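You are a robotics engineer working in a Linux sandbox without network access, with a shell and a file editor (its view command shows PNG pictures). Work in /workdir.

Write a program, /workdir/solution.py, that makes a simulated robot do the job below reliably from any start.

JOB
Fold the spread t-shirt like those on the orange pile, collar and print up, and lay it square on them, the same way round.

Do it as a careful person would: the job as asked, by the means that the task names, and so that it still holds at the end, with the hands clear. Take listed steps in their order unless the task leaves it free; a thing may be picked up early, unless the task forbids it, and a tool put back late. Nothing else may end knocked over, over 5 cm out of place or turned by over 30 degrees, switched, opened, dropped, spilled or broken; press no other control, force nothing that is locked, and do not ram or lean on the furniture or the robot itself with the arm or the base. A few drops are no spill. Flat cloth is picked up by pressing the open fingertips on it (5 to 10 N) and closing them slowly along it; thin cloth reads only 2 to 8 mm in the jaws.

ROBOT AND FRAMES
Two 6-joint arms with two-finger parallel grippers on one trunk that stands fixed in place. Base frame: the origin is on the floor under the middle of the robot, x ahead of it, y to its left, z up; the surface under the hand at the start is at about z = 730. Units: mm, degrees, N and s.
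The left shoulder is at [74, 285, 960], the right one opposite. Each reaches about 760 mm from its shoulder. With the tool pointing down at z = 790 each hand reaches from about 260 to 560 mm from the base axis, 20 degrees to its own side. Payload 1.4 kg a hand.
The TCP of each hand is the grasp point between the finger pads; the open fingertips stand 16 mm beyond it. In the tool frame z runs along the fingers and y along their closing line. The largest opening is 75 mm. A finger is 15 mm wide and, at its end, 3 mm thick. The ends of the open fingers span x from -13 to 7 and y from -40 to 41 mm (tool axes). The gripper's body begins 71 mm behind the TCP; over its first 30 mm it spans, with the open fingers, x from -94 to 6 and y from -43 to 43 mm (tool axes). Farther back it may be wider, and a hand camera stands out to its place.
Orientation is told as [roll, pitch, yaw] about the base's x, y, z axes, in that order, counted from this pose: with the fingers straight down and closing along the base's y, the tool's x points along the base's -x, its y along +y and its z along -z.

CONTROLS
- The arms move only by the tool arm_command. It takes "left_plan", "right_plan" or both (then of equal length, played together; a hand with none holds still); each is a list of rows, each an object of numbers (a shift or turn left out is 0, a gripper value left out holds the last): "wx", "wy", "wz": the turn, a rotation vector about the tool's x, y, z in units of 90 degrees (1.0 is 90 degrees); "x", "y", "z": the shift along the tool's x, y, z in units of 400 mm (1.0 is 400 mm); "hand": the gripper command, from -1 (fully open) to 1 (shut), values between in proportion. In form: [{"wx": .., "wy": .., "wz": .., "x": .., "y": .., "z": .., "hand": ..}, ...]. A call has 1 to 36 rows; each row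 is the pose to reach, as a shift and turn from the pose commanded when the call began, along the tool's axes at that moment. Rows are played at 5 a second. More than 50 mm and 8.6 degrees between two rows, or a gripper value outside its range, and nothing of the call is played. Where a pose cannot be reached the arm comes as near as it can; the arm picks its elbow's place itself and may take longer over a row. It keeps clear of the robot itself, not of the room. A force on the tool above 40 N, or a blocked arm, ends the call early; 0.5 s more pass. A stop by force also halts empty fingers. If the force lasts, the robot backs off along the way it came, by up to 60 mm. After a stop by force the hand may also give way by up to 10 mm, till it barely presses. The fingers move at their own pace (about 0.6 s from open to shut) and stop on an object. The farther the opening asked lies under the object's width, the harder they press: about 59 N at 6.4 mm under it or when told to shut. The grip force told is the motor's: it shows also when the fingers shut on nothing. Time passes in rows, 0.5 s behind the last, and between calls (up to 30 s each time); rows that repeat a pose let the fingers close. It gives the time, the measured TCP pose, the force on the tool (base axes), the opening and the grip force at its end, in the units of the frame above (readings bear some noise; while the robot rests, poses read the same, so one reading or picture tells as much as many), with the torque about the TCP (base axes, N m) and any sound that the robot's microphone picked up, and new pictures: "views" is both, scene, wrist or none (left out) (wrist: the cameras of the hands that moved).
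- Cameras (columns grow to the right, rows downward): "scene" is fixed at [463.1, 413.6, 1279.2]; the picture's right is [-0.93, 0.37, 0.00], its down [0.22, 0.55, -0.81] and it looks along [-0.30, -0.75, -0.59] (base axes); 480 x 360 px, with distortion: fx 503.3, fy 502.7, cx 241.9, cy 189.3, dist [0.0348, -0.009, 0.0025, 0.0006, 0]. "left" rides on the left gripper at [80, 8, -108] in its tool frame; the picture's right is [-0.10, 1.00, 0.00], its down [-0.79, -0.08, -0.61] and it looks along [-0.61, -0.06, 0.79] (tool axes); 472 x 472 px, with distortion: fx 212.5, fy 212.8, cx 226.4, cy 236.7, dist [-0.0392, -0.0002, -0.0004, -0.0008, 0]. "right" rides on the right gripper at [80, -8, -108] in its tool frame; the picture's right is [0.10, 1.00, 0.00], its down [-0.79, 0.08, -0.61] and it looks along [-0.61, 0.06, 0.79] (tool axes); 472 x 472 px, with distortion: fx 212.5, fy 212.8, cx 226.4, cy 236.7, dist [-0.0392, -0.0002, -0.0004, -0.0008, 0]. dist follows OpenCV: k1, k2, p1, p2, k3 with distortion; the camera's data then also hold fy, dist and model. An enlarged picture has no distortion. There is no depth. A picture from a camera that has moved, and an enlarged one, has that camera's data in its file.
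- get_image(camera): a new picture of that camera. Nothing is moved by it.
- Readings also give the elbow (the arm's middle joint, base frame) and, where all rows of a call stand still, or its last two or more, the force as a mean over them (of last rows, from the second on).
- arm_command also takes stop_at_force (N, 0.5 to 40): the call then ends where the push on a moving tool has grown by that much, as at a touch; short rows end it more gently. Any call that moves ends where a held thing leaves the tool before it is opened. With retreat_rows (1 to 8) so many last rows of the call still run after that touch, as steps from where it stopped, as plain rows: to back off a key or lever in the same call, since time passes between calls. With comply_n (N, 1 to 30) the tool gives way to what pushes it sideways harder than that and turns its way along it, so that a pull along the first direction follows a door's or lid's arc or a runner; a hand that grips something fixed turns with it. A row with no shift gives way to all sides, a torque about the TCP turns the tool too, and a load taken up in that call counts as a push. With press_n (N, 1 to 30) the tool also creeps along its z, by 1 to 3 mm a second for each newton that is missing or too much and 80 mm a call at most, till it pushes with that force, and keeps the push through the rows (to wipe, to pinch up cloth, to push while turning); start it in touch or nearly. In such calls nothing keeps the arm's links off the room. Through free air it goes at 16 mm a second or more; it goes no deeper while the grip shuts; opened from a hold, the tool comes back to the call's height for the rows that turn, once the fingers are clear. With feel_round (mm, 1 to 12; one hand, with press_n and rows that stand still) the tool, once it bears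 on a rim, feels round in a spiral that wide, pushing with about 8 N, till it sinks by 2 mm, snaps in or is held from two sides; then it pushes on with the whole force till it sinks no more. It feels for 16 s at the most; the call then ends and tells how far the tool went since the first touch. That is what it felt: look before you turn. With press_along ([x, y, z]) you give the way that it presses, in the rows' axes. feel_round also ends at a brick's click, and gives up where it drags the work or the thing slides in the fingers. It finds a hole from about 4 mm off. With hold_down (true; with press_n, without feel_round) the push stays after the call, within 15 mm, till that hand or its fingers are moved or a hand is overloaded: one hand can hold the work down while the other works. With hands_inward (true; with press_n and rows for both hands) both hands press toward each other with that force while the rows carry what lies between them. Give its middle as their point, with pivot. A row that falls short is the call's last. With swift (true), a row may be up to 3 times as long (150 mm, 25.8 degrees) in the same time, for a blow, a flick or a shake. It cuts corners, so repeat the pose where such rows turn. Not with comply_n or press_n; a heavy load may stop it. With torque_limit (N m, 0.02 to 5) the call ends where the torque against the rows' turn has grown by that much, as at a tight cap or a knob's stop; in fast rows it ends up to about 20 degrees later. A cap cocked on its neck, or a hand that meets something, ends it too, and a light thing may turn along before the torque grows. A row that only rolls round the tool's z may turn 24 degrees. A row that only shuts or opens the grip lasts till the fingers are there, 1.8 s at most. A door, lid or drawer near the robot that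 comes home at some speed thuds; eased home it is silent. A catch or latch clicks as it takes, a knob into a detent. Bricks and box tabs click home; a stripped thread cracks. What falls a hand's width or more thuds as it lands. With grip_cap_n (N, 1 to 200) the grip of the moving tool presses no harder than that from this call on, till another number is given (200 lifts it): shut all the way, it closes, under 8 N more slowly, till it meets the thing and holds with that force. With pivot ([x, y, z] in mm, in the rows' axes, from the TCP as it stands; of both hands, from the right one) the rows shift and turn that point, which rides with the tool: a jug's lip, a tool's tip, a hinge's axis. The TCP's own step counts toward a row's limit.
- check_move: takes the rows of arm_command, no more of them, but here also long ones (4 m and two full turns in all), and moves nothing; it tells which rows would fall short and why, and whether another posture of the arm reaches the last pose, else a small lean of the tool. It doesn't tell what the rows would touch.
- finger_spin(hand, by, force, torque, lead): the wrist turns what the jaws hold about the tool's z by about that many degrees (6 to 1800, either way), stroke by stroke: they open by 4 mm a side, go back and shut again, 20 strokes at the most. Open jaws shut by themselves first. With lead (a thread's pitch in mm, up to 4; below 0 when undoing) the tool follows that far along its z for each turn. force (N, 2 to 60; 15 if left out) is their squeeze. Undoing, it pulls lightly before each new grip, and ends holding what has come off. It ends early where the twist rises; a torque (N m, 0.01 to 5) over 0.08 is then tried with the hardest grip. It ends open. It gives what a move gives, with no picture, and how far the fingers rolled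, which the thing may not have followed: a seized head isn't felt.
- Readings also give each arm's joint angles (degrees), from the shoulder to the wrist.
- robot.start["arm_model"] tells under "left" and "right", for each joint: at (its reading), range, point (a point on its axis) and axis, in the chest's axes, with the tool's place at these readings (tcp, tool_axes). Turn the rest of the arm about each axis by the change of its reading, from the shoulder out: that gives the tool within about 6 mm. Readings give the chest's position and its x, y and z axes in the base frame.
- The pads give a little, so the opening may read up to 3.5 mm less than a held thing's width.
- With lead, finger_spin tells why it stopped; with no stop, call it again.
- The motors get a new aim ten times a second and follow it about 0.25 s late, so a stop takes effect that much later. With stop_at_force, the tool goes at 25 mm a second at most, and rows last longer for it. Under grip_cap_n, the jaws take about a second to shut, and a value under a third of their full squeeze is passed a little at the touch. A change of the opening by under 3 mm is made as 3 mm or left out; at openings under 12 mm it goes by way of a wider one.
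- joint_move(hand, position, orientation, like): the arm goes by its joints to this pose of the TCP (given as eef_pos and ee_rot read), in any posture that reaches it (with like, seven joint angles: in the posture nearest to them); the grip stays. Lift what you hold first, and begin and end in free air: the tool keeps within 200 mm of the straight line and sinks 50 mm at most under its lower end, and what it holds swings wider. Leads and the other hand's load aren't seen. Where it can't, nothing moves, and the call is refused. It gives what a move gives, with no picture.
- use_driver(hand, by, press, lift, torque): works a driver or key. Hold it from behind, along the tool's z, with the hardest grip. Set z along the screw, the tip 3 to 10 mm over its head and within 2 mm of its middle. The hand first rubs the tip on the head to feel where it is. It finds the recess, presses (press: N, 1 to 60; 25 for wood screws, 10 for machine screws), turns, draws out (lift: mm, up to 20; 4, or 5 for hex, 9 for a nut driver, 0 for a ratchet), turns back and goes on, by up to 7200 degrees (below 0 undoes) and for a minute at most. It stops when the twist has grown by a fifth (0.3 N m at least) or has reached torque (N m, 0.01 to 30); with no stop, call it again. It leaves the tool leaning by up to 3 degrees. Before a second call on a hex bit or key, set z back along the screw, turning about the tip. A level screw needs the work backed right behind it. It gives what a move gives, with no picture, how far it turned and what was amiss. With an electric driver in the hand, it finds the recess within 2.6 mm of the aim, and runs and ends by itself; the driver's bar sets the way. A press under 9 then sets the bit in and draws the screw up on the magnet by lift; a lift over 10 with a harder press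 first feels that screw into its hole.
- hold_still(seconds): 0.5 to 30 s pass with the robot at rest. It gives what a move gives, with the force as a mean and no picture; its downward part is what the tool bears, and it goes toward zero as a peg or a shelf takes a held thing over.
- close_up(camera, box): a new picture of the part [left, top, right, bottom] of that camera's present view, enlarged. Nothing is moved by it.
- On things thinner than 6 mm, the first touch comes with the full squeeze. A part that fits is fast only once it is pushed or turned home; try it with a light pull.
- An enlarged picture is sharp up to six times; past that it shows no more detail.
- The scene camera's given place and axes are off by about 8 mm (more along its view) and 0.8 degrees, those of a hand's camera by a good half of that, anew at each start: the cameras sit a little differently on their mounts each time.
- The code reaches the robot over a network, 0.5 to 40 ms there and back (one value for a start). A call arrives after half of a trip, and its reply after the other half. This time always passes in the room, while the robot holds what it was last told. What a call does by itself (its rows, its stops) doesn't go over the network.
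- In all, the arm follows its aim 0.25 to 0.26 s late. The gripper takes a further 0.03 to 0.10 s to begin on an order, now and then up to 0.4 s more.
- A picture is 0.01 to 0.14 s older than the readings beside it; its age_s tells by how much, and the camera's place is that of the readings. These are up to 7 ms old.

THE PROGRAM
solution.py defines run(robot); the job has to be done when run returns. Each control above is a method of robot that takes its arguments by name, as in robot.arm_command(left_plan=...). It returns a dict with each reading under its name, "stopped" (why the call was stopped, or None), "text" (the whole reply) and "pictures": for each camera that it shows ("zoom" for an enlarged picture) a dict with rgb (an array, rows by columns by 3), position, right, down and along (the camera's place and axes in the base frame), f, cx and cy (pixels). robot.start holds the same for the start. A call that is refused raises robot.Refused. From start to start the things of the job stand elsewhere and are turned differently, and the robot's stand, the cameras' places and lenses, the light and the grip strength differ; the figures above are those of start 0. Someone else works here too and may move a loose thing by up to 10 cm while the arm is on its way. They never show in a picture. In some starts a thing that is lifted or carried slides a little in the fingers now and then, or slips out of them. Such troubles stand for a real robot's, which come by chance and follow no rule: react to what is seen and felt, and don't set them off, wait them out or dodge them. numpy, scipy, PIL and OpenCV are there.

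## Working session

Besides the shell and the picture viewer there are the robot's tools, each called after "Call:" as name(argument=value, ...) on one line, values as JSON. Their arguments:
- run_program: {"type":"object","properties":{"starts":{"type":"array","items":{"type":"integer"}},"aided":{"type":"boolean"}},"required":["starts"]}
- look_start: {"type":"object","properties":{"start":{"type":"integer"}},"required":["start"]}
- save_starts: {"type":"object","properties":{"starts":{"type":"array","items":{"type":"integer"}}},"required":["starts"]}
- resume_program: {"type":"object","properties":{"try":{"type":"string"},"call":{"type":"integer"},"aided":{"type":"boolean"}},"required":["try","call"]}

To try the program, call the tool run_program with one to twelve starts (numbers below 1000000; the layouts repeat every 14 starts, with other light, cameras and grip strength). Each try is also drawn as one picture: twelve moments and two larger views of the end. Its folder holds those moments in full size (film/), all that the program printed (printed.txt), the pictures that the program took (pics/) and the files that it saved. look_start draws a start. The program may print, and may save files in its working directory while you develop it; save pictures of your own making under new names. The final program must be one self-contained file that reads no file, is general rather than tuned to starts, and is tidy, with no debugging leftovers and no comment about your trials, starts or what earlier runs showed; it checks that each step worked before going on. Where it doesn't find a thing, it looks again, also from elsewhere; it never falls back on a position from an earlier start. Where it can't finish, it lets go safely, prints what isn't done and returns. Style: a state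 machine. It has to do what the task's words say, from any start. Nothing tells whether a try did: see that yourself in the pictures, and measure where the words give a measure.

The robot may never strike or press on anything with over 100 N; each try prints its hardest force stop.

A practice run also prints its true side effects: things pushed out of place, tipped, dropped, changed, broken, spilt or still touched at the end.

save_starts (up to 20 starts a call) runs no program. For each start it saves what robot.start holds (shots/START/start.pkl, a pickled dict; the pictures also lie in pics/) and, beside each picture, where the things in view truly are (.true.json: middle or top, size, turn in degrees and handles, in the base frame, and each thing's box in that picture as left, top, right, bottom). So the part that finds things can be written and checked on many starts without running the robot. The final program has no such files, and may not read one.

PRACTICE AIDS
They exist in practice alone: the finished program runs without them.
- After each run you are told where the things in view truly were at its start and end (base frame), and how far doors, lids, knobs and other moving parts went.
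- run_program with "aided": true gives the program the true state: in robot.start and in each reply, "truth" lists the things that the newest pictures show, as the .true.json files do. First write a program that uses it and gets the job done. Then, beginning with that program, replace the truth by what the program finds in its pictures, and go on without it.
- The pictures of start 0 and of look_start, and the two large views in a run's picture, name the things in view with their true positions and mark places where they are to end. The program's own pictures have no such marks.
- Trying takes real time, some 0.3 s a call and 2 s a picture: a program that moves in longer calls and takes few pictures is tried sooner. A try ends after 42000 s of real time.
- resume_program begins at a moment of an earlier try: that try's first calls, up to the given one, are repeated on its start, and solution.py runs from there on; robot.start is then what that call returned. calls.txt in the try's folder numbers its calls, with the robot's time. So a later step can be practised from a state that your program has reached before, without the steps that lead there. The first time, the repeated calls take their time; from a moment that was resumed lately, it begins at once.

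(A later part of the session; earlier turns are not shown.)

View /workdir/tmp/ov0.png

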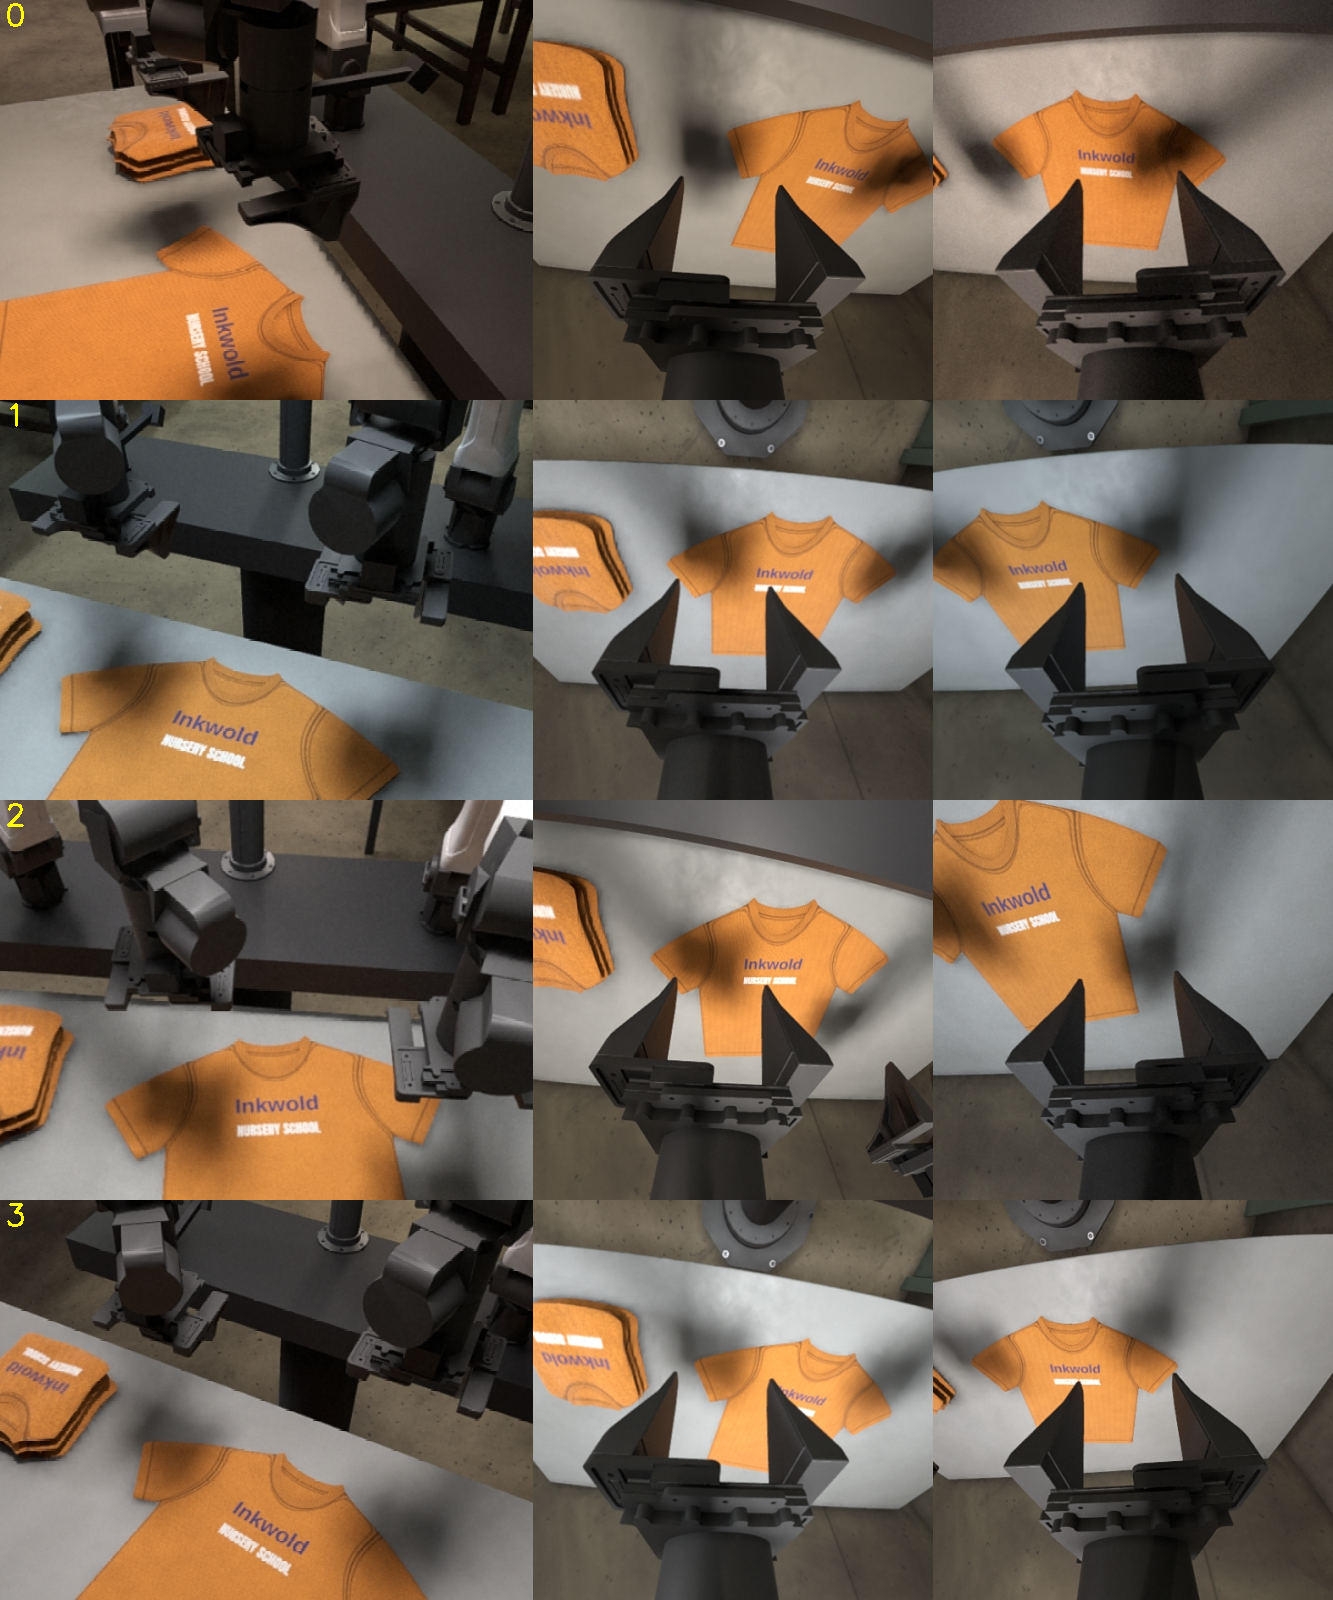

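View /workdir/tmp/ov1.png

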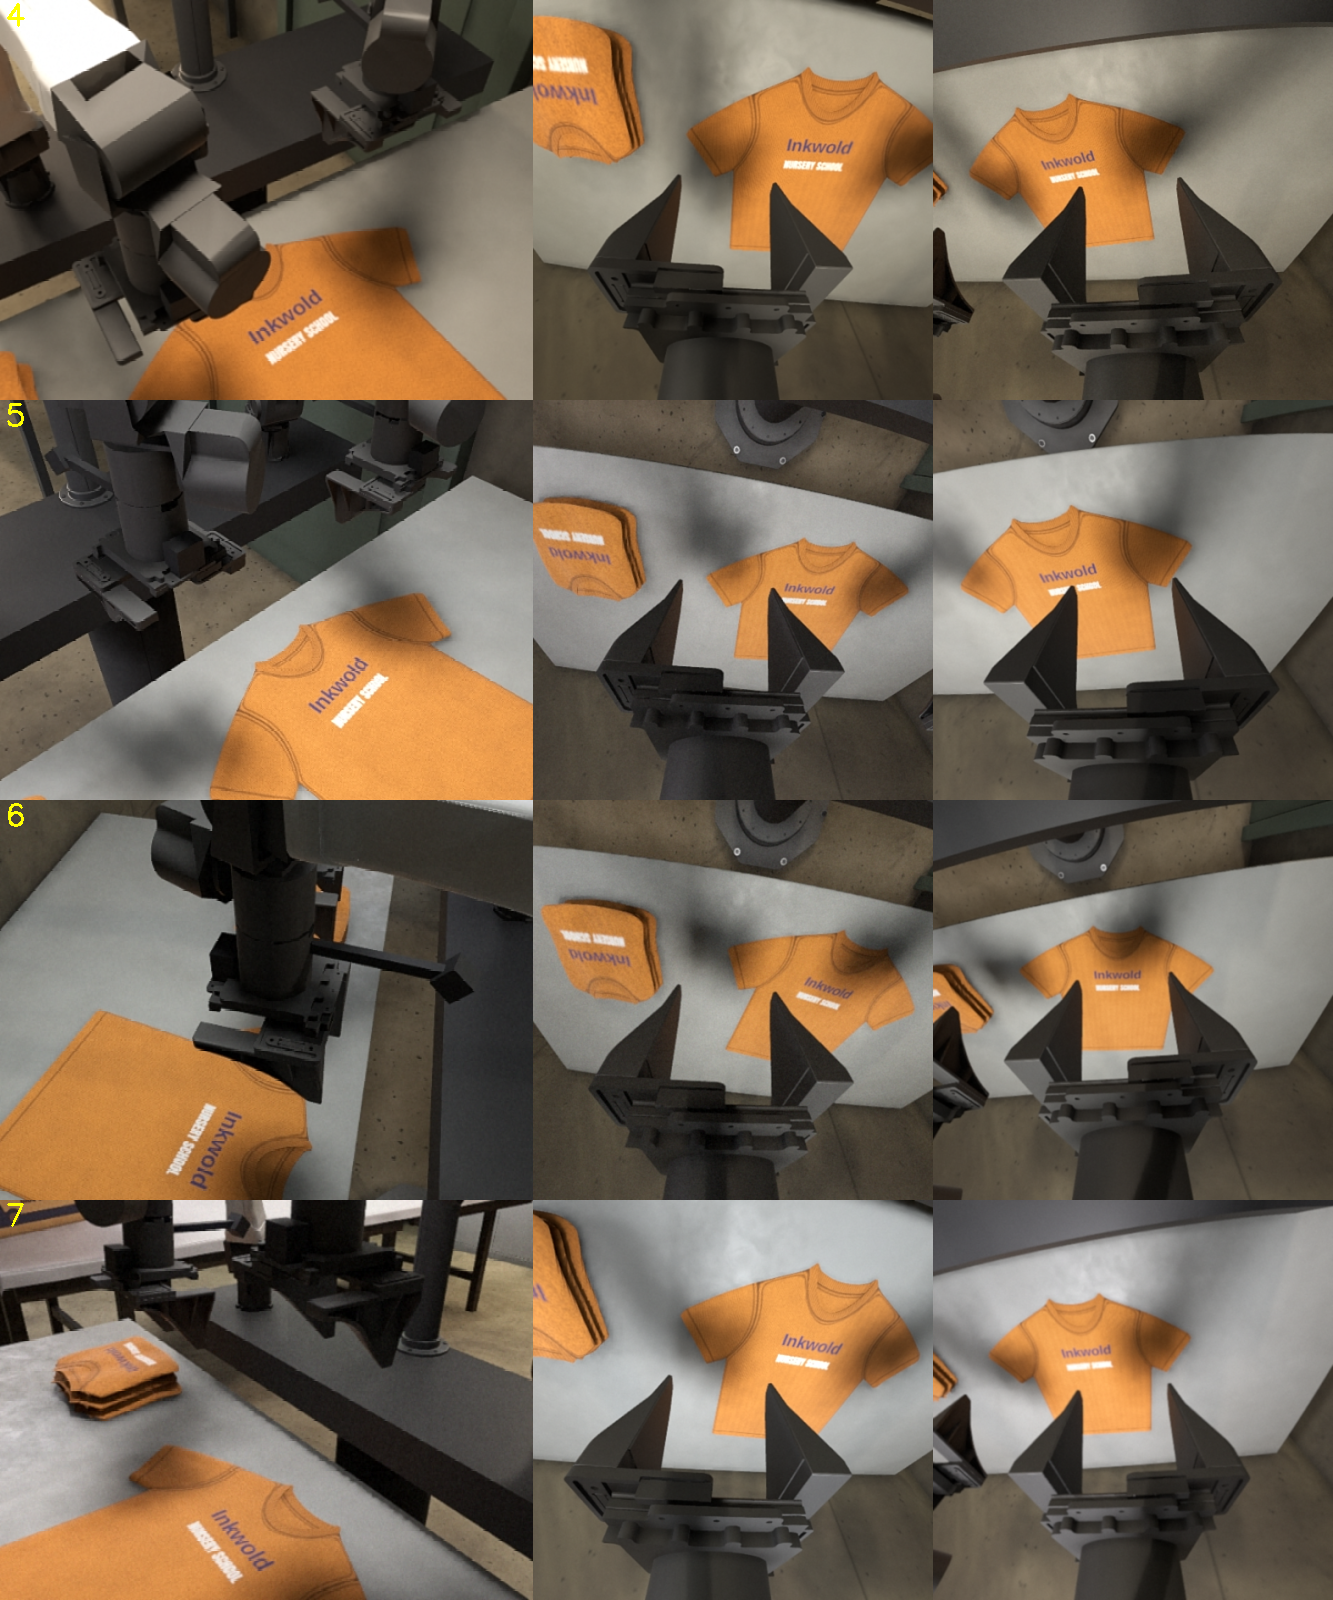

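View /workdir/tmp/ov2.png

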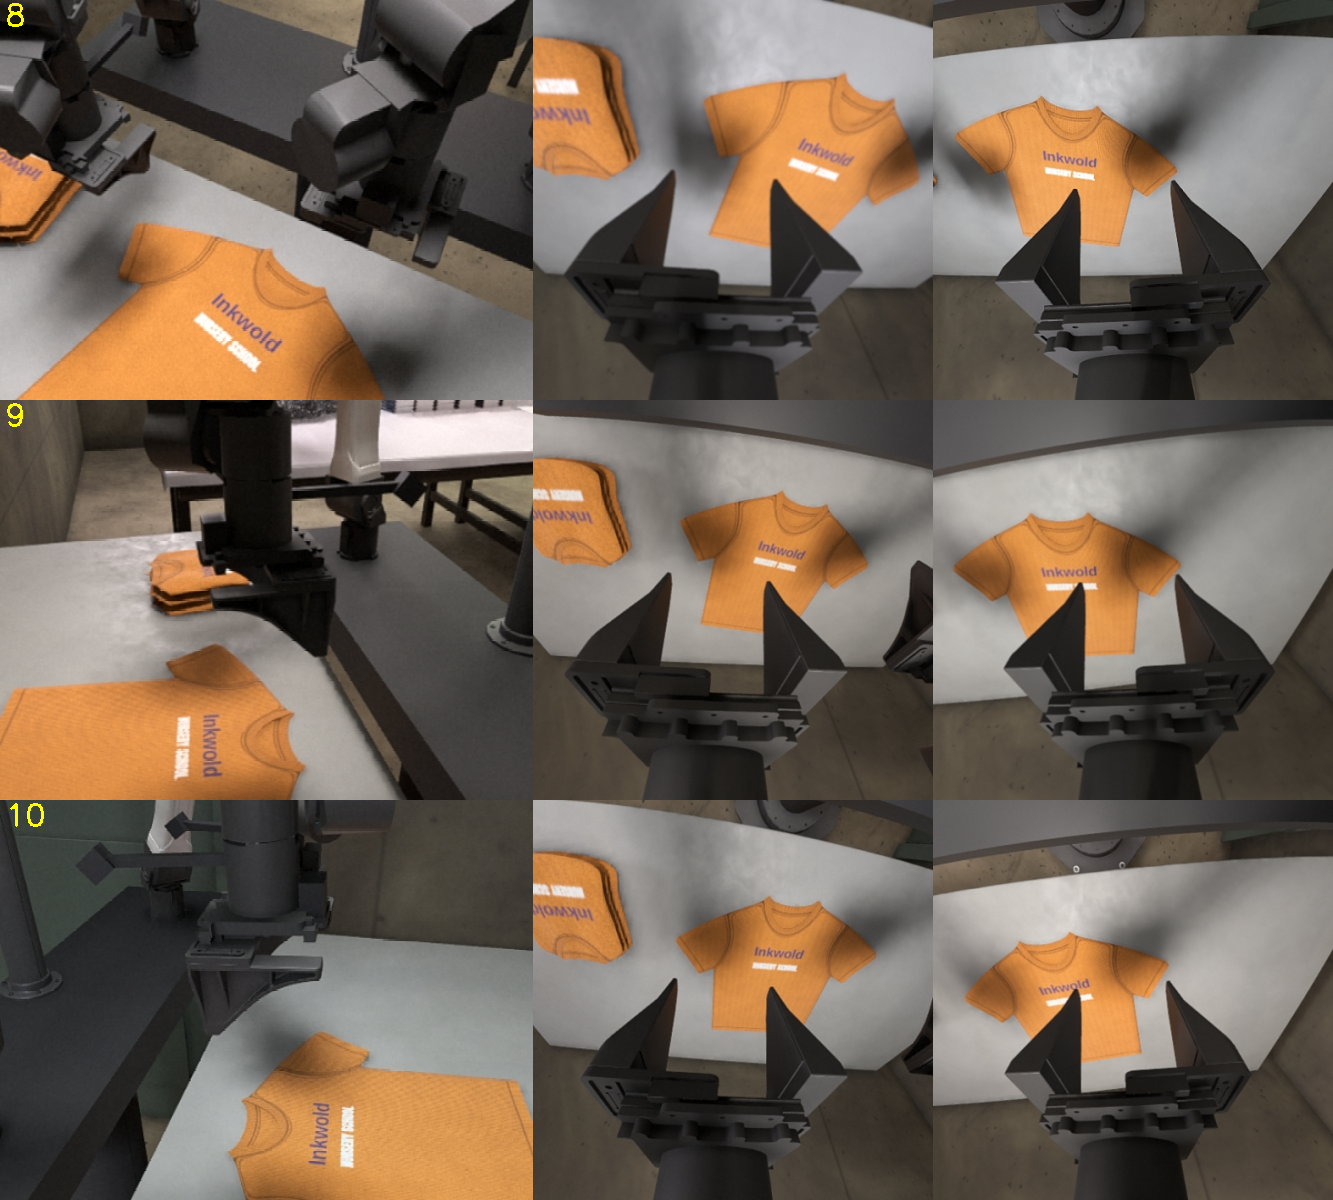

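View /workdir/tmp/ov3.png

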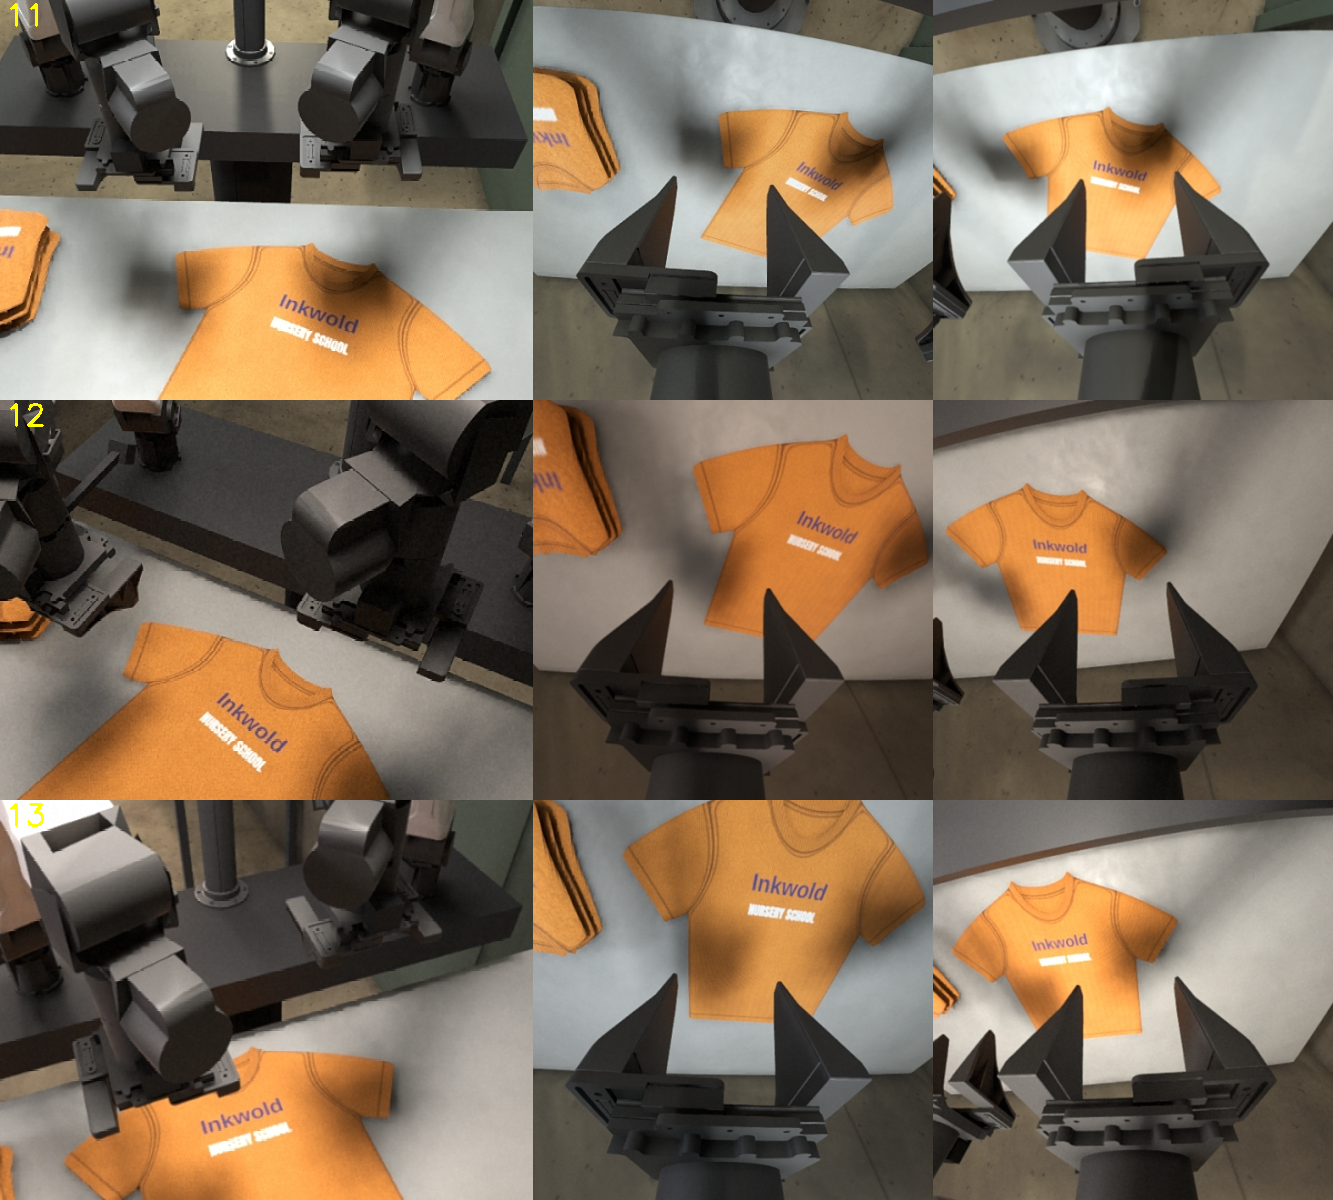

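```bash
cd /workdir; python3 -c "
import json,numpy as np,pickle
for i in range(14):
    T={}
    for c in ['scene','left','right']:
        for t in json.load(open(f'shots/{i}/pics/000_{c}.true.json'))['things']:
            T[(t['name'],tuple(t['centre']))]=t
    s=pickle.load(open(f'shots/{i}/start.pkl','rb'))
    print(i, s['left_eef_pos'], s['right_eef_pos'], s['pictures']['scene']['position'], s['chest position'])
    for t in T.values():
        if 'neck' in t:
            d=np.array(t['neck'])-t['centre']
            print('   ',t['name'],t['centre'],'neck',t['neck'],'ang %.1f'%np.degrees(np.arctan2(-d[1],-d[0])),[c[:2] for c in t['own_corners']],t['top_z'])
        else: print('   ',t['name'],t['centre'],t.get('size'),t.get('yaw'),t.get('foot_top_z'))
"
```

```text
0 [272.4, 27.4, 967.1] [284.8, -273.3, 940.5] [ 463.1  413.6 1279.2] [-0.0, 0.1, 960.2]
    orange t-shirt [420.0, -46.0, 732.0] neck [241.0, -28.0, 732.0] ang -5.7 [[610.0, -215.0], [639.0, 84.0], [342.0, 193.0], [297.0, -265.0]] 739.0
    folded orange t-shirt [312.0, -521.0, 781.0] [180.0, 199.0, 20.0] -90.0 [771.0, 791.0]
    folded orange t-shirt [318.0, -523.0, 760.0] [180.0, 199.0, 20.0] -89.0 [748.0, 773.0]
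    folded orange t-shirt [312.0, -518.0, 740.0] [180.0, 199.0, 20.0] -91.0 [727.0, 752.0]
1 [330.2, 214.8, 940.1] [322.8, -89.6, 941.1] [ 812.7  256.6 1354.7] [-0.1, -0.1, 959.8]
    orange t-shirt [494.0, 42.0, 732.0] neck [314.0, 39.0, 732.0] ang 1.0 [[702.0, -105.0], [697.0, 196.0], [389.0, 270.0], [397.0, -190.0]] 739.0
    folded orange t-shirt [412.0, -371.0, 781.0] [180.0, 199.0, 20.0] -90.0 [771.0, 791.0]
    folded orange t-shirt [418.0, -373.0, 760.0] [180.0, 199.0, 20.0] -89.0 [748.0, 773.0]
    folded orange t-shirt [412.0, -368.0, 740.0] [180.0, 199.0, 20.0] -91.0 [727.0, 752.0]
2 [355.0, 247.0, 941.1] [270.3, -32.5, 942.0] [ 688.5  102.9 1417.8] [-0.1, -0.1, 959.9]
    orange t-shirt [397.0, 90.0, 732.0] neck [219.0, 64.0, 732.0] ang 8.3 [[622.0, -29.0], [578.0, 269.0], [264.0, 303.0], [331.0, -152.0]] 739.0
    folded orange t-shirt [312.0, -321.0, 781.0] [180.0, 199.0, 20.0] -90.0 [771.0, 791.0]
    folded orange t-shirt [318.0, -323.0, 760.0] [180.0, 199.0, 20.0] -89.0 [748.0, 773.0]
    folded orange t-shirt [312.0, -318.0, 740.0] [180.0, 199.0, 20.0] -91.0 [727.0, 752.0]
3 [327.9, 222.6, 990.1] [324.7, -76.6, 942.4] [ 757.8  249.1 1432.9] [0.1, 0.2, 960.0]
    orange t-shirt [526.0, 87.0, 732.0] neck [348.0, 112.0, 732.0] ang -8.0 [[709.0, -90.0], [750.0, 209.0], [458.0, 329.0], [395.0, -127.0]] 738.0
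    folded orange t-shirt [412.0, -321.0, 781.0] [180.0, 199.0, 20.0] -90.0 [771.0, 791.0]
    folded orange t-shirt [418.0, -323.0, 760.0] [180.0, 199.0, 20.0] -89.0 [748.0, 773.0]
    folded orange t-shirt [412.0, -318.0, 740.0] [180.0, 199.0, 20.0] -91.0 [727.0, 752.0]
4 [264.4, 72.2, 969.1] [328.9, -216.9, 941.5] [ 650.6 -266.5 1427.6] [0.1, -0.0, 960.0]
    orange t-shirt [416.0, -57.0, 732.0] neck [237.0, -76.0, 732.0] ang 6.1 [[636.0, -185.0], [604.0, 115.0], [291.0, 162.0], [340.0, -296.0]] 738.0
    folded orange t-shirt [312.0, -471.0, 781.0] [180.0, 199.0, 20.0] -90.0 [771.0, 791.0]
    folded orange t-shirt [318.0, -473.0, 760.0] [180.0, 199.0, 20.0] -89.0 [748.0, 773.0]
    folded orange t-shirt [312.0, -468.0, 740.0] [180.0, 199.0, 20.0] -91.0 [727.0, 752.0]
5 [336.3, 209.1, 941.2] [312.6, -110.8, 966.9] [ 715.3 -303.9 1365.1] [-0.0, 0.1, 960.1]
    orange t-shirt [509.0, 101.0, 732.0] neck [330.0, 84.0, 732.0] ang 5.4 [[728.0, -29.0], [699.0, 271.0], [386.0, 321.0], [431.0, -138.0]] 739.0
    folded orange t-shirt [412.0, -371.0, 781.0] [180.0, 199.0, 20.0] -90.0 [771.0, 791.0]
    folded orange t-shirt [418.0, -373.0, 760.0] [180.0, 199.0, 20.0] -89.0 [748.0, 773.0]
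    folded orange t-shirt [412.0, -368.0, 740.0] [180.0, 199.0, 20.0] -91.0 [727.0, 752.0]
6 [292.7, 162.0, 1009.7] [320.9, -88.1, 968.2] [ 263.8  481.5 1405.3] [0.0, 0.2, 960.1]
    orange t-shirt [501.0, 123.0, 732.0] neck [324.0, 153.0, 732.0] ang -9.6 [[678.0, -60.0], [729.0, 237.0], [440.0, 366.0], [363.0, -87.0]] 738.0
    folded orange t-shirt [412.0, -321.0, 781.0] [180.0, 199.0, 20.0] -90.0 [771.0, 791.0]
    folded orange t-shirt [418.0, -323.0, 760.0] [180.0, 199.0, 20.0] -89.0 [748.0, 773.0]
    folded orange t-shirt [412.0, -318.0, 740.0] [180.0, 199.0, 20.0] -91.0 [727.0, 752.0]
7 [282.4, 181.0, 1016.8] [317.7, -101.3, 942.2] [ 638.3  517.5 1228.9] [-0.1, 0.1, 960.2]
    orange t-shirt [429.0, 78.0, 732.0] neck [249.0, 86.0, 732.0] ang -2.5 [[627.0, -81.0], [641.0, 219.0], [338.0, 312.0], [318.0, -148.0]] 738.0
    folded orange t-shirt [312.0, -371.0, 781.0] [180.0, 199.0, 20.0] -90.0 [771.0, 791.0]
    folded orange t-shirt [318.0, -373.0, 760.0] [180.0, 199.0, 20.0] -89.0 [748.0, 773.0]
    folded orange t-shirt [312.0, -368.0, 740.0] [180.0, 199.0, 20.0] -91.0 [727.0, 752.0]
8 [305.2, 139.1, 986.5] [348.5, -182.9, 941.6] [ 669.   183.4 1442.9] [0.0, -0.1, 960.0]
    orange t-shirt [467.0, -4.0, 732.0] neck [291.0, 35.0, 732.0] ang -12.5 [[635.0, -195.0], [700.0, 99.0], [418.0, 242.0], [319.0, -207.0]] 739.0
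    folded orange t-shirt [362.0, -421.0, 781.0] [180.0, 199.0, 20.0] -90.0 [771.0, 791.0]
    folded orange t-shirt [368.0, -423.0, 760.0] [180.0, 199.0, 20.0] -89.0 [748.0, 773.0]
    folded orange t-shirt [362.0, -418.0, 740.0] [180.0, 199.0, 20.0] -91.0 [727.0, 752.0]
9 [261.4, 71.1, 973.1] [274.1, -189.8, 1025.0] [ 406.2  520.  1235. ] [0.0, 0.1, 960.1]
    orange t-shirt [432.0, -45.0, 732.0] neck [254.0, -21.0, 732.0] ang -7.7 [[616.0, -221.0], [655.0, 78.0], [362.0, 197.0], [302.0, -260.0]] 739.0
    folded orange t-shirt [312.0, -471.0, 781.0] [180.0, 199.0, 20.0] -90.0 [771.0, 791.0]
    folded orange t-shirt [318.0, -473.0, 760.0] [180.0, 199.0, 20.0] -89.0 [748.0, 773.0]
    folded orange t-shirt [312.0, -468.0, 740.0] [180.0, 199.0, 20.0] -91.0 [727.0, 752.0]
10 [272.3, 22.0, 976.1] [317.4, -234.2, 1017.1] [ 444.9 -653.6 1269.8] [0.1, -0.0, 960.1]
    orange t-shirt [481.0, -89.0, 732.0] neck [301.0, -100.0, 732.0] ang 3.5 [[695.0, -227.0], [677.0, 73.0], [366.0, 134.0], [394.0, -325.0]] 738.0
    folded orange t-shirt [362.0, -521.0, 781.0] [180.0, 199.0, 20.0] -90.0 [771.0, 791.0]
    folded orange t-shirt [368.0, -523.0, 760.0] [180.0, 199.0, 20.0] -89.0 [748.0, 773.0]
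    folded orange t-shirt [362.0, -518.0, 740.0] [180.0, 199.0, 20.0] -91.0 [727.0, 752.0]
11 [302.9, 139.4, 962.8] [317.9, -95.1, 941.7] [ 773.1   63.2 1424.1] [0.1, -0.1, 960.0]
    orange t-shirt [479.0, 93.0, 732.0] neck [310.0, 156.0, 732.0] ang -20.4 [[618.0, -120.0], [723.0, 162.0], [464.0, 344.0], [303.0, -88.0]] 738.0
    folded orange t-shirt [362.0, -371.0, 781.0] [180.0, 199.0, 20.0] -90.0 [771.0, 791.0]
    folded orange t-shirt [369.0, -373.0, 760.0] [180.0, 199.0, 20.0] -89.0 [748.0, 773.0]
    folded orange t-shirt [363.0, -368.0, 740.0] [180.0, 199.0, 20.0] -91.0 [727.0, 752.0]
12 [298.2, 154.9, 1012.1] [359.6, -160.3, 942.1] [ 638.4  181.  1445.8] [0.2, -0.0, 960.0]
    orange t-shirt [428.0, 1.0, 732.0] neck [254.0, 45.0, 732.0] ang -14.2 [[590.0, -195.0], [664.0, 97.0], [387.0, 249.0], [274.0, -197.0]] 739.0
    folded orange t-shirt [312.0, -421.0, 781.0] [180.0, 199.0, 20.0] -90.0 [771.0, 791.0]
    folded orange t-shirt [318.0, -423.0, 760.0] [180.0, 199.0, 20.0] -89.0 [748.0, 773.0]
    folded orange t-shirt [312.0, -418.0, 740.0] [180.0, 199.0, 20.0] -91.0 [727.0, 752.0]
13 [267.7, 39.1, 993.4] [344.6, -188.9, 941.7] [ 692.2 -198.8 1379.1] [0.0, 0.1, 959.9]
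    orange t-shirt [374.0, -90.0, 732.0] neck [194.0, -85.0, 732.0] ang -1.6 [[575.0, -247.0], [584.0, 54.0], [280.0, 143.0], [266.0, -317.0]] 738.0
    folded orange t-shirt [312.0, -471.0, 781.0] [180.0, 199.0, 20.0] -90.0 [771.0, 791.0]
    folded orange t-shirt [318.0, -473.0, 760.0] [180.0, 199.0, 20.0] -89.0 [748.0, 773.0]
    folded orange t-shirt [312.0, -468.0, 740.0] [180.0, 199.0, 20.0] -91.0 [727.0, 752.0]
```

```bash
cd /workdir; cat > kin.py <<'EOF'
import numpy as np
from scipy.spatial.transform import Rotation as Rot
R0=np.diag([-1.,1.,-1.])
def rpy(r,p,y): return Rot.from_euler('xyz',[r,p,y],degrees=True).as_matrix()@R0
def rodr(a,t):
    K=np.array([[0,-a[2],a[1]],[a[2],0,-a[0]],[-a[1],a[0],0]])
    return np.eye(3)+np.sin(t)*K+(1-np.cos(t))*K@K
class Kin:
    def __init__(s,start,side):
        m=start['arm_model'][side]; s.idx=[0,1,3,4,5,6]
        C=np.array(start['chest axes']).T; c=np.array(start['chest position'])
        s.at=np.array(m['at'])[s.idx]; s.rng=np.array(m['range'])[s.idx]
        s.pt=np.array(m['point'])[s.idx]@C.T+c; ax=np.array(m['axis'])[s.idx]@C.T; s.ax=ax/np.linalg.norm(ax,axis=1)[:,None]
        s.tcp=C@np.array(m['tcp'])+c; s.R=C@np.array(m['tool_axes']).T
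    def fk(s,q):
        R=np.eye(3); t=np.zeros(3); P=[];A=[]
        for i in range(6):
            P.append(R@s.pt[i]+t); A.append(R@s.ax[i])
            Ri=rodr(s.ax[i],np.radians(q[i]-s.at[i])); t=t+R@(s.pt[i]-Ri@s.pt[i]); R=R@Ri
        return R@s.tcp+t,R@s.R,np.array(P),np.array(A)
    def ik(s,p,R,q=None,n=40):
        q=(s.at if q is None else q).copy()
        for k in range(n):
            pp,RR,P,A=s.fk(q)
            e=np.r_[p-pp,200*Rot.from_matrix(R@RR.T).as_rotvec()]
            if np.linalg.norm(e)<0.3: break
            J=np.vstack([np.cross(A,pp-P).T,200*A.T])
            dq=np.degrees(J.T@np.linalg.solve(J@J.T+100*np.eye(6),e))
            dq*=min(1,20/np.abs(dq).max())
            q=np.clip(q+dq,s.rng[:,0]+1,s.rng[:,1]-1)
        return q,np.linalg.norm(e)
EOF
python3 -c "
import pickle,numpy as np
from kin import *
s=pickle.load(open('shots/0/start.pkl','rb'))
k=Kin(s,'right')
for z in [745,850,1000,1150,1250]:
  print('z',z)
  for r in range(100,800,50):
    ok=[]
    for tilt in range(-45,91,15):
        R=rpy(0,-tilt,0)
        q,e=k.ik(np.array([60+r,-300,z]),R)
        ok.append('%4d'%tilt if e<1 else '   .')
    print(r,''.join(ok))
"

```

```text
z 745
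100  -45 -30 -15   0   .   .   .   .   .   .
150  -45 -30 -15   0  15   .   .   .   .   .
200  -45 -30 -15   0  15  30   .   .   .   .
250  -45 -30 -15   0  15  30  45   .   .   .
300    . -30 -15   0  15  30  45   .   .   .
350    . -30 -15   0  15  30  45  60   .   .
400    .   . -15   0  15  30  45  60   .   .
450    .   .   .   0  15  30  45  60   .   .
500    .   .   .   .  15  30  45  60  75   .
550    .   .   .   .  15  30  45  60  75   .
600    .   .   .   .   .  30  45  60  75  90
650    .   .   .   .   .   .  45  60  75  90
700    .   .   .   .   .   .   .  60  75  90
750    .   .   .   .   .   .   .   .   .   .
z 850
100  -45 -30 -15   0  15  30   .   .   .   .
150  -45 -30 -15   0  15  30  45   .   .   .
200  -45 -30 -15   0  15  30  45   .   .   .
250    . -30 -15   0  15  30  45   .   .   .
300    . -30 -15   0  15  30  45  60   .   .
350    .   . -15   0  15  30  45  60  75   .
400    .   .   .   0  15  30  45  60  75   .
450    .   .   .   0  15  30  45  60  75   .
500    .   .   .   .  15  30  45  60  75   .
550    .   .   .   .   .  30  45  60  75  90
600    .   .   .   .   .  30  45  60  75  90
650    .   .   .   .   .   .  45  60  75  90
700    .   .   .   .   .   .   .  60  75  90
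750    .   .   .   .   .   .   .   .  75  90
z 1000
100    .   .   .   0  15  30  45   .   .   .
150    .   .   .   0  15  30  45  60   .   .
200    .   .   .   0  15  30  45  60  75   .
250    .   .   .   0  15  30  45  60  75   .
300    .   .   .   0  15  30  45  60  75  90
350    .   .   .   .  15  30  45  60  75  90
400    .   .   .   .  15  30  45  60  75  90
450    .   .   .   .  15  30  45  60  75  90
500    .   .   .   .   .  30  45  60  75  90
550    .   .   .   .   .   .  45  60  75  90
600    .   .   .   .   .   .  45  60  75  90
650    .   .   .   .   .   .   .  60  75  90
700    .   .   .   .   .   .   .   .  75  90
750    .   .   .   .   .   .   .   .   .  90
z 1150
100    .   .   .   .   .   .   .  60  75   .
150    .   .   .   .   .   .  45  60  75  90
200    .   .   .   .   .   .  45  60  75  90
250    .   .   .   .   .  30  45  60  75  90
300    .   .   .   .   .  30  45  60  75  90
350    .   .   .   .   .  30  45  60  75  90
400    .   .   .   .   .   .  45  60  75  90
450    .   .   .   .   .   .  45  60  75  90
500    .   .   .   .   .   .   .  60  75  90
550    .   .   .   .   .   .   .  60  75  90
600    .   .   .   .   .   .   .   .  75  90
650    .   .   .   .   .   .   .   .  75  90
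700    .   .   .   .   .   .   .   .   .  90
750    .   .   .   .   .   .   .   .   .   .
z 1250
100    .   .   .   .   .   .   .   .  75  90
150    .   .   .   .   .   .   .  60  75  90
200    .   .   .   .   .   .   .  60  75  90
250    .   .   .   .   .   .   .  60  75  90
300    .   .   .   .   .   .   .  60  75  90
350    .   .   .   .   .   .   .  60  75  90
400    .   .   .   .   .   .   .  60  75  90
450    .   .   .   .   .   .   .  60  75  90
500    .   .   .   .   .   .   .   .  75  90
550    .   .   .   .   .   .   .   .  75  90
600    .   .   .   .   .   .   .   .   .  90
650    .   .   .   .   .   .   .   .   .  90
700    .   .   .   .   .   .   .   .   .   .
750    .   .   .   .   .   .   .   .   .   .
```

```bash
cd /workdir; cat > vis.py <<'EOF'
import numpy as np, cv2
def project(pic,P):
    d=np.asarray(P,float)-pic['position']
    z=d@pic['along']; zz=np.maximum(z,1e-3)
    x=d@pic['right']/zz; y=d@pic['down']/zz
    k=pic.get('dist'); 
    r2=x*x+y*y
    if k is not None:
        f=1+k[0]*r2+k[1]*r2*r2+k[4]*r2**3
        x,y=x*f+2*k[2]*x*y+k[3]*(r2+2*x*x),y*f+k[2]*(r2+2*y*y)+2*k[3]*x*y
    uv=np.stack([pic['f']*x+pic['cx'],pic.get('fy',pic['f'])*y+pic['cy']],-1)
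    uv[(z<1)|(r2>4)]=-1e4
    return uv
def ortho(pic,z,x0=100,x1=850,y0=-700,y1=500,res=1.0):
    xs=np.arange(x1,x0,-res); ys=np.arange(y1,y0,-res)
    X,Y=np.meshgrid(xs,ys,indexing='ij')
    uv=project(pic,np.stack([X,Y,np.full_like(X,z,float)],-1)).astype(np.float32)
    return cv2.remap(pic['rgb'],uv[...,0],uv[...,1],cv2.INTER_LINEAR)
EOF
python3 -c "
import pickle,numpy as np,cv2,json
from vis import *
out=[]
for i in [2,11]:
    s=pickle.load(open(f'shots/{i}/start.pkl','rb'))
    t=json.load(open(f'shots/{i}/pics/000_left.true.json'))['things'][0]
    row=[]
    for c in ['scene','left','right']:
        o=ortho(s['pictures'][c],733,y0=-500,res=1.6).copy()
        for p in t['own_corners']+[t['neck'],t['centre']]:
            cv2.circle(o,(int((500-p[1])/1.6),int((850-p[0])/1.6)),3,(0,255,0),-1)
        row.append(o)
    out.append(np.hstack(row))
cv2.imwrite('tmp/a.png',np.vstack(out)[:,:,::-1])
"

```

```text
(no output)
```

View /workdir/tmp/a.png

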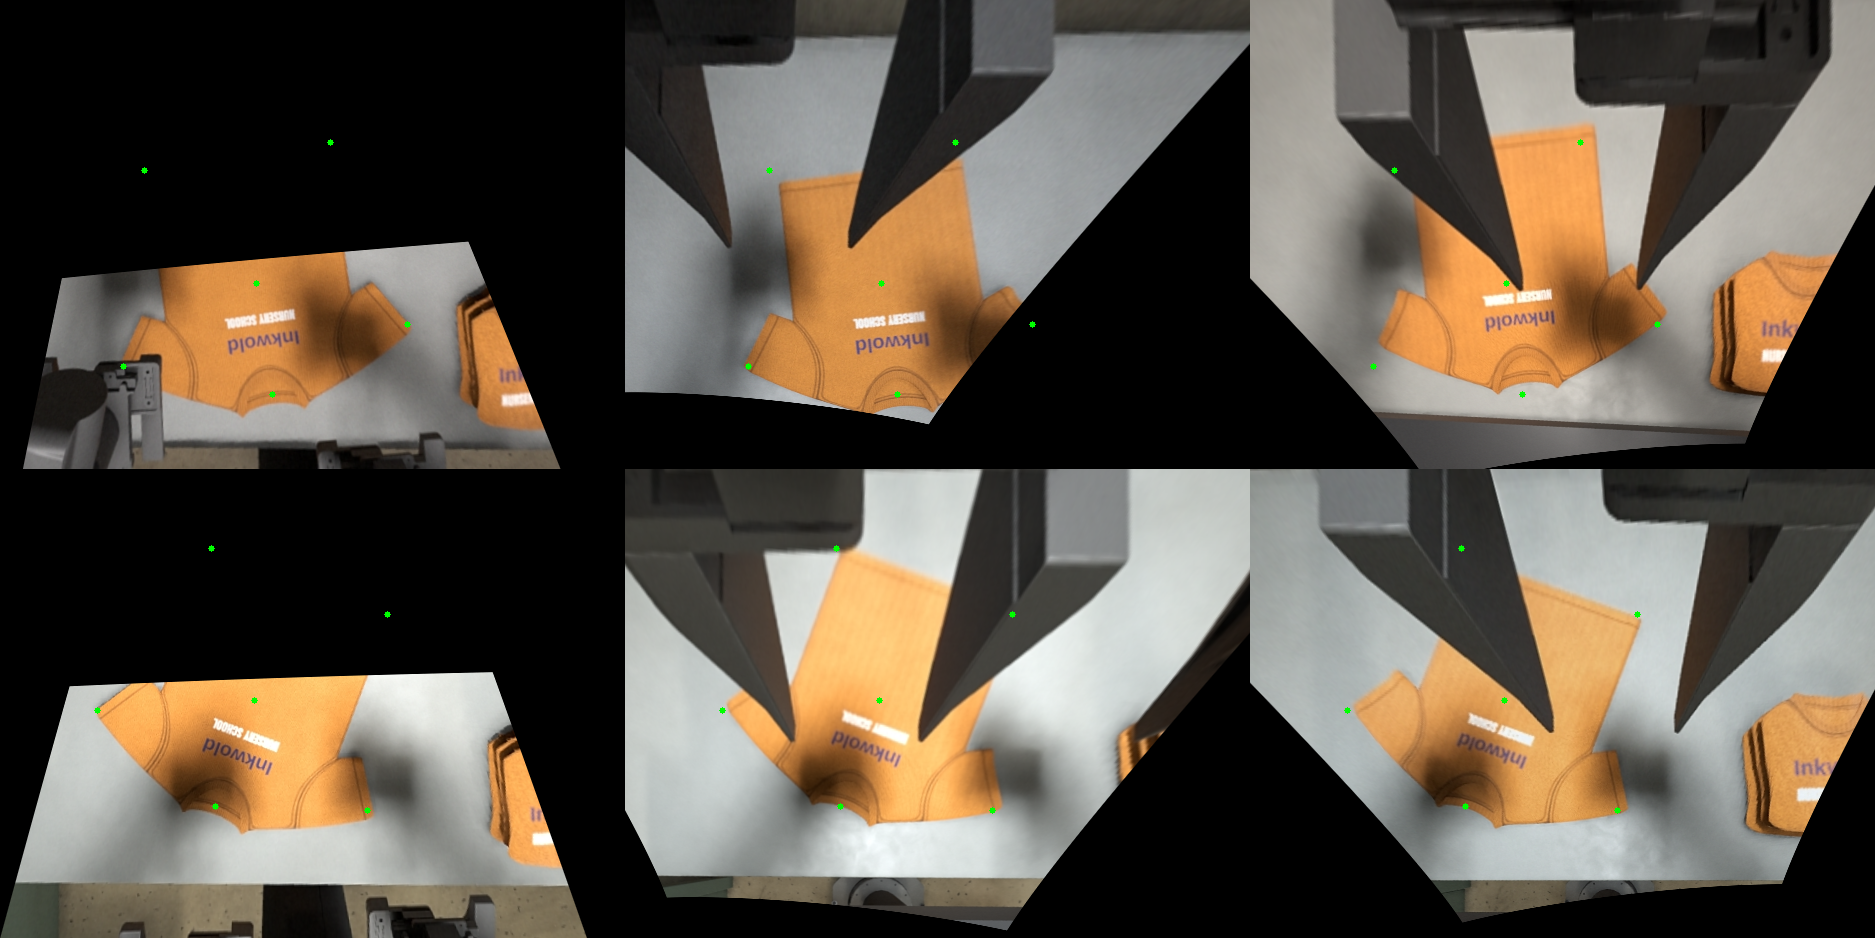

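```bash
cd /workdir; cat > dev.py <<'EOF'
import numpy as np, time, pickle, os
from scipy.spatial.transform import Rotation as Rot, Slerp
R0=np.diag([-1.,1.,-1.])
def rpy(r,p,y): return Rot.from_euler('xyz',[r,p,y],degrees=True).as_matrix()@R0
def ori(yaw=0,tilt=0,roll=0):
    return (Rot.from_euler('z',yaw,degrees=True)*Rot.from_euler('y',-tilt,degrees=True)*Rot.from_euler('x',roll,degrees=True)).as_matrix()@R0
SIDES=('left','right')
class Bot:
    def __init__(s,robot):
        s.r=robot; s.last=robot.start; s.n=0
        s.cmd={h:s.meas(h) for h in SIDES}
        s.log=[]
    def meas(s,h): return np.array(s.last[h+'_eef_pos'],float),rpy(*s.last[h+'_ee_rot'])
    def note(s,rep,tag=''):
        s.last=rep
        print(tag,'t=%.1f'%rep['time_s'],'stop=',rep['stopped'])
        for h in SIDES:
            print('    ',h[0],rep[h+'_eef_pos'],rep[h+'_ee_rot'],'cmd',np.round(s.cmd[h][0],1),'F',rep[h+'_force'],'op',rep[h+'_opening'],rep[h+'_grip_force'])
        if rep.get('pictures'): s.save(rep,tag)
        return rep
    def save(s,rep,tag):
        pickle.dump(rep,open('rep_%02d_%s.pkl'%(s.n,tag),'wb')); s.n+=1
        for t in rep.get('truth',[]) or []:
            if 'neck' in t: print('     truth',{k:v for k,v in t.items() if k not in('box','corners','name')})
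    def rows(s,h,poses,hand=None):
        p0,Rc=s.cmd[h]; out=[]
        for i,(p,R) in enumerate(poses):
            d=Rc.T@(p-p0)/400; w=Rot.from_matrix(Rc.T@R).as_rotvec(degrees=True)/90
            r=dict(x=d[0],y=d[1],z=d[2],wx=w[0],wy=w[1],wz=w[2]); r={k:float(v) for k,v in r.items()}
            if hand is not None: r['hand']=float(hand[i] if hasattr(hand,'__len__') else hand)
            out.append(r)
        return out
    def play(s,paths,hand=None,tag='',views=None,**kw):
        n=len(next(iter(paths.values())))
        for a in range(0,n,36):
            args={}
            for h,ps in paths.items():
                hh=hand.get(h) if isinstance(hand,dict) else hand
                if hasattr(hh,'__len__'): hh=hh[a:a+36]
                args[h+'_plan']=s.rows(h,ps[a:a+36],hh)
            if views and a+36>=n: args['views']=views
            rep=s.r.arm_command(**args,**kw)
            for h,ps in paths.items(): s.cmd[h]=ps[a:a+36][-1]
            s.note(rep,tag)
            if rep['stopped']:
                print(rep['text'][:300]); break
        return rep
    def via(s,ways,step=35,turn=7,hold=0,**kw):
        hs=list(ways); cur={h:s.cmd[h] for h in hs}; paths={h:[] for h in hs}
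        for k in range(len(ways[hs[0]])):
            tg={}
            for h in hs:
                p,R=ways[h][k]; tg[h]=(cur[h][0] if p is None else np.array(p,float),cur[h][1] if R is None else R)
            n=max(max(np.linalg.norm(tg[h][0]-cur[h][0])/step,np.degrees(Rot.from_matrix(cur[h][1].T@tg[h][1]).magnitude())/turn) for h in hs)
            n=max(1,int(np.ceil(n)))
            for h in hs:
                w=Rot.from_matrix(cur[h][1].T@tg[h][1]).as_rotvec()
                for i in range(1,n+1):
                    paths[h].append((cur[h][0]+(tg[h][0]-cur[h][0])*i/n,cur[h][1]@Rot.from_rotvec(w*i/n).as_matrix()))
            cur=tg
        for h in hs: paths[h]+= [paths[h][-1]]*hold
        return s.play(paths,**kw)
    def go(s,tg,**kw): return s.via({h:[v] for h,v in tg.items()},**kw)
    def still(s,hs,n,**kw): return s.play({h:[s.cmd[h]]*n for h in hs},**kw)
    def look(s,cam,tag='look'):
        rep=s.r.get_image(camera=cam); s.save(rep,tag); return rep
def shirt(rep):
    for t in rep['truth']:
        if 'neck' in t: return t
EOF
cat > solution.py <<'EOF'
import sys; sys.path.insert(0,'/workdir')
from dev import *
def run(robot):
    t0=time.time()
    b=Bot(robot)
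    print(robot.start.keys())
    t=shirt(robot.start); c=np.array(t['own_corners'])[:,:2]
    hem=(c[0]+c[1])/2; ev=(c[1]-c[0]); ev/=np.linalg.norm(ev); eu=np.array([ev[1],-ev[0]])
    def P(u,v,z): return np.r_[hem+eu*(u-410)+ev*v,z]
    yaw=np.degrees(np.arctan2(eu[1],eu[0]))
    b.go({'left':(P(60,110,800),ori(yaw)),'right':(P(60,-110,800),ori(yaw))},tag='above',views='both')
    print('real',time.time()-t0)
    b.go({'left':(P(60,110,762),ori(yaw)),'right':(P(60,-110,762),ori(yaw))},tag='near',step=15)
    r=b.still(SIDES,10,press_n=7,tag='press',views='both'); print(r['text'])
    r=b.still(SIDES,12,hand=np.linspace(-1,1,12),press_n=7,tag='shut',views='both'); print(r['text'])
    print('real',time.time()-t0)
    for h in SIDES: b.cmd[h]=(b.meas(h)[0],b.cmd[h][1])
    b.go({'left':(P(60,110,800),None),'right':(P(60,-110,800),None)},tag='lift1',step=15,views='both')
    b.go({'left':(P(150,110,950),ori(yaw,25)),'right':(P(150,-110,950),ori(yaw,25))},tag='lift2',step=25,views='both')
    b.go({'left':(P(230,110,1160),ori(yaw,60)),'right':(P(230,-110,1160),ori(yaw,60))},tag='lift3',step=25,views='both')
    print('real',time.time()-t0)
EOF
```

```text
(no output)
```

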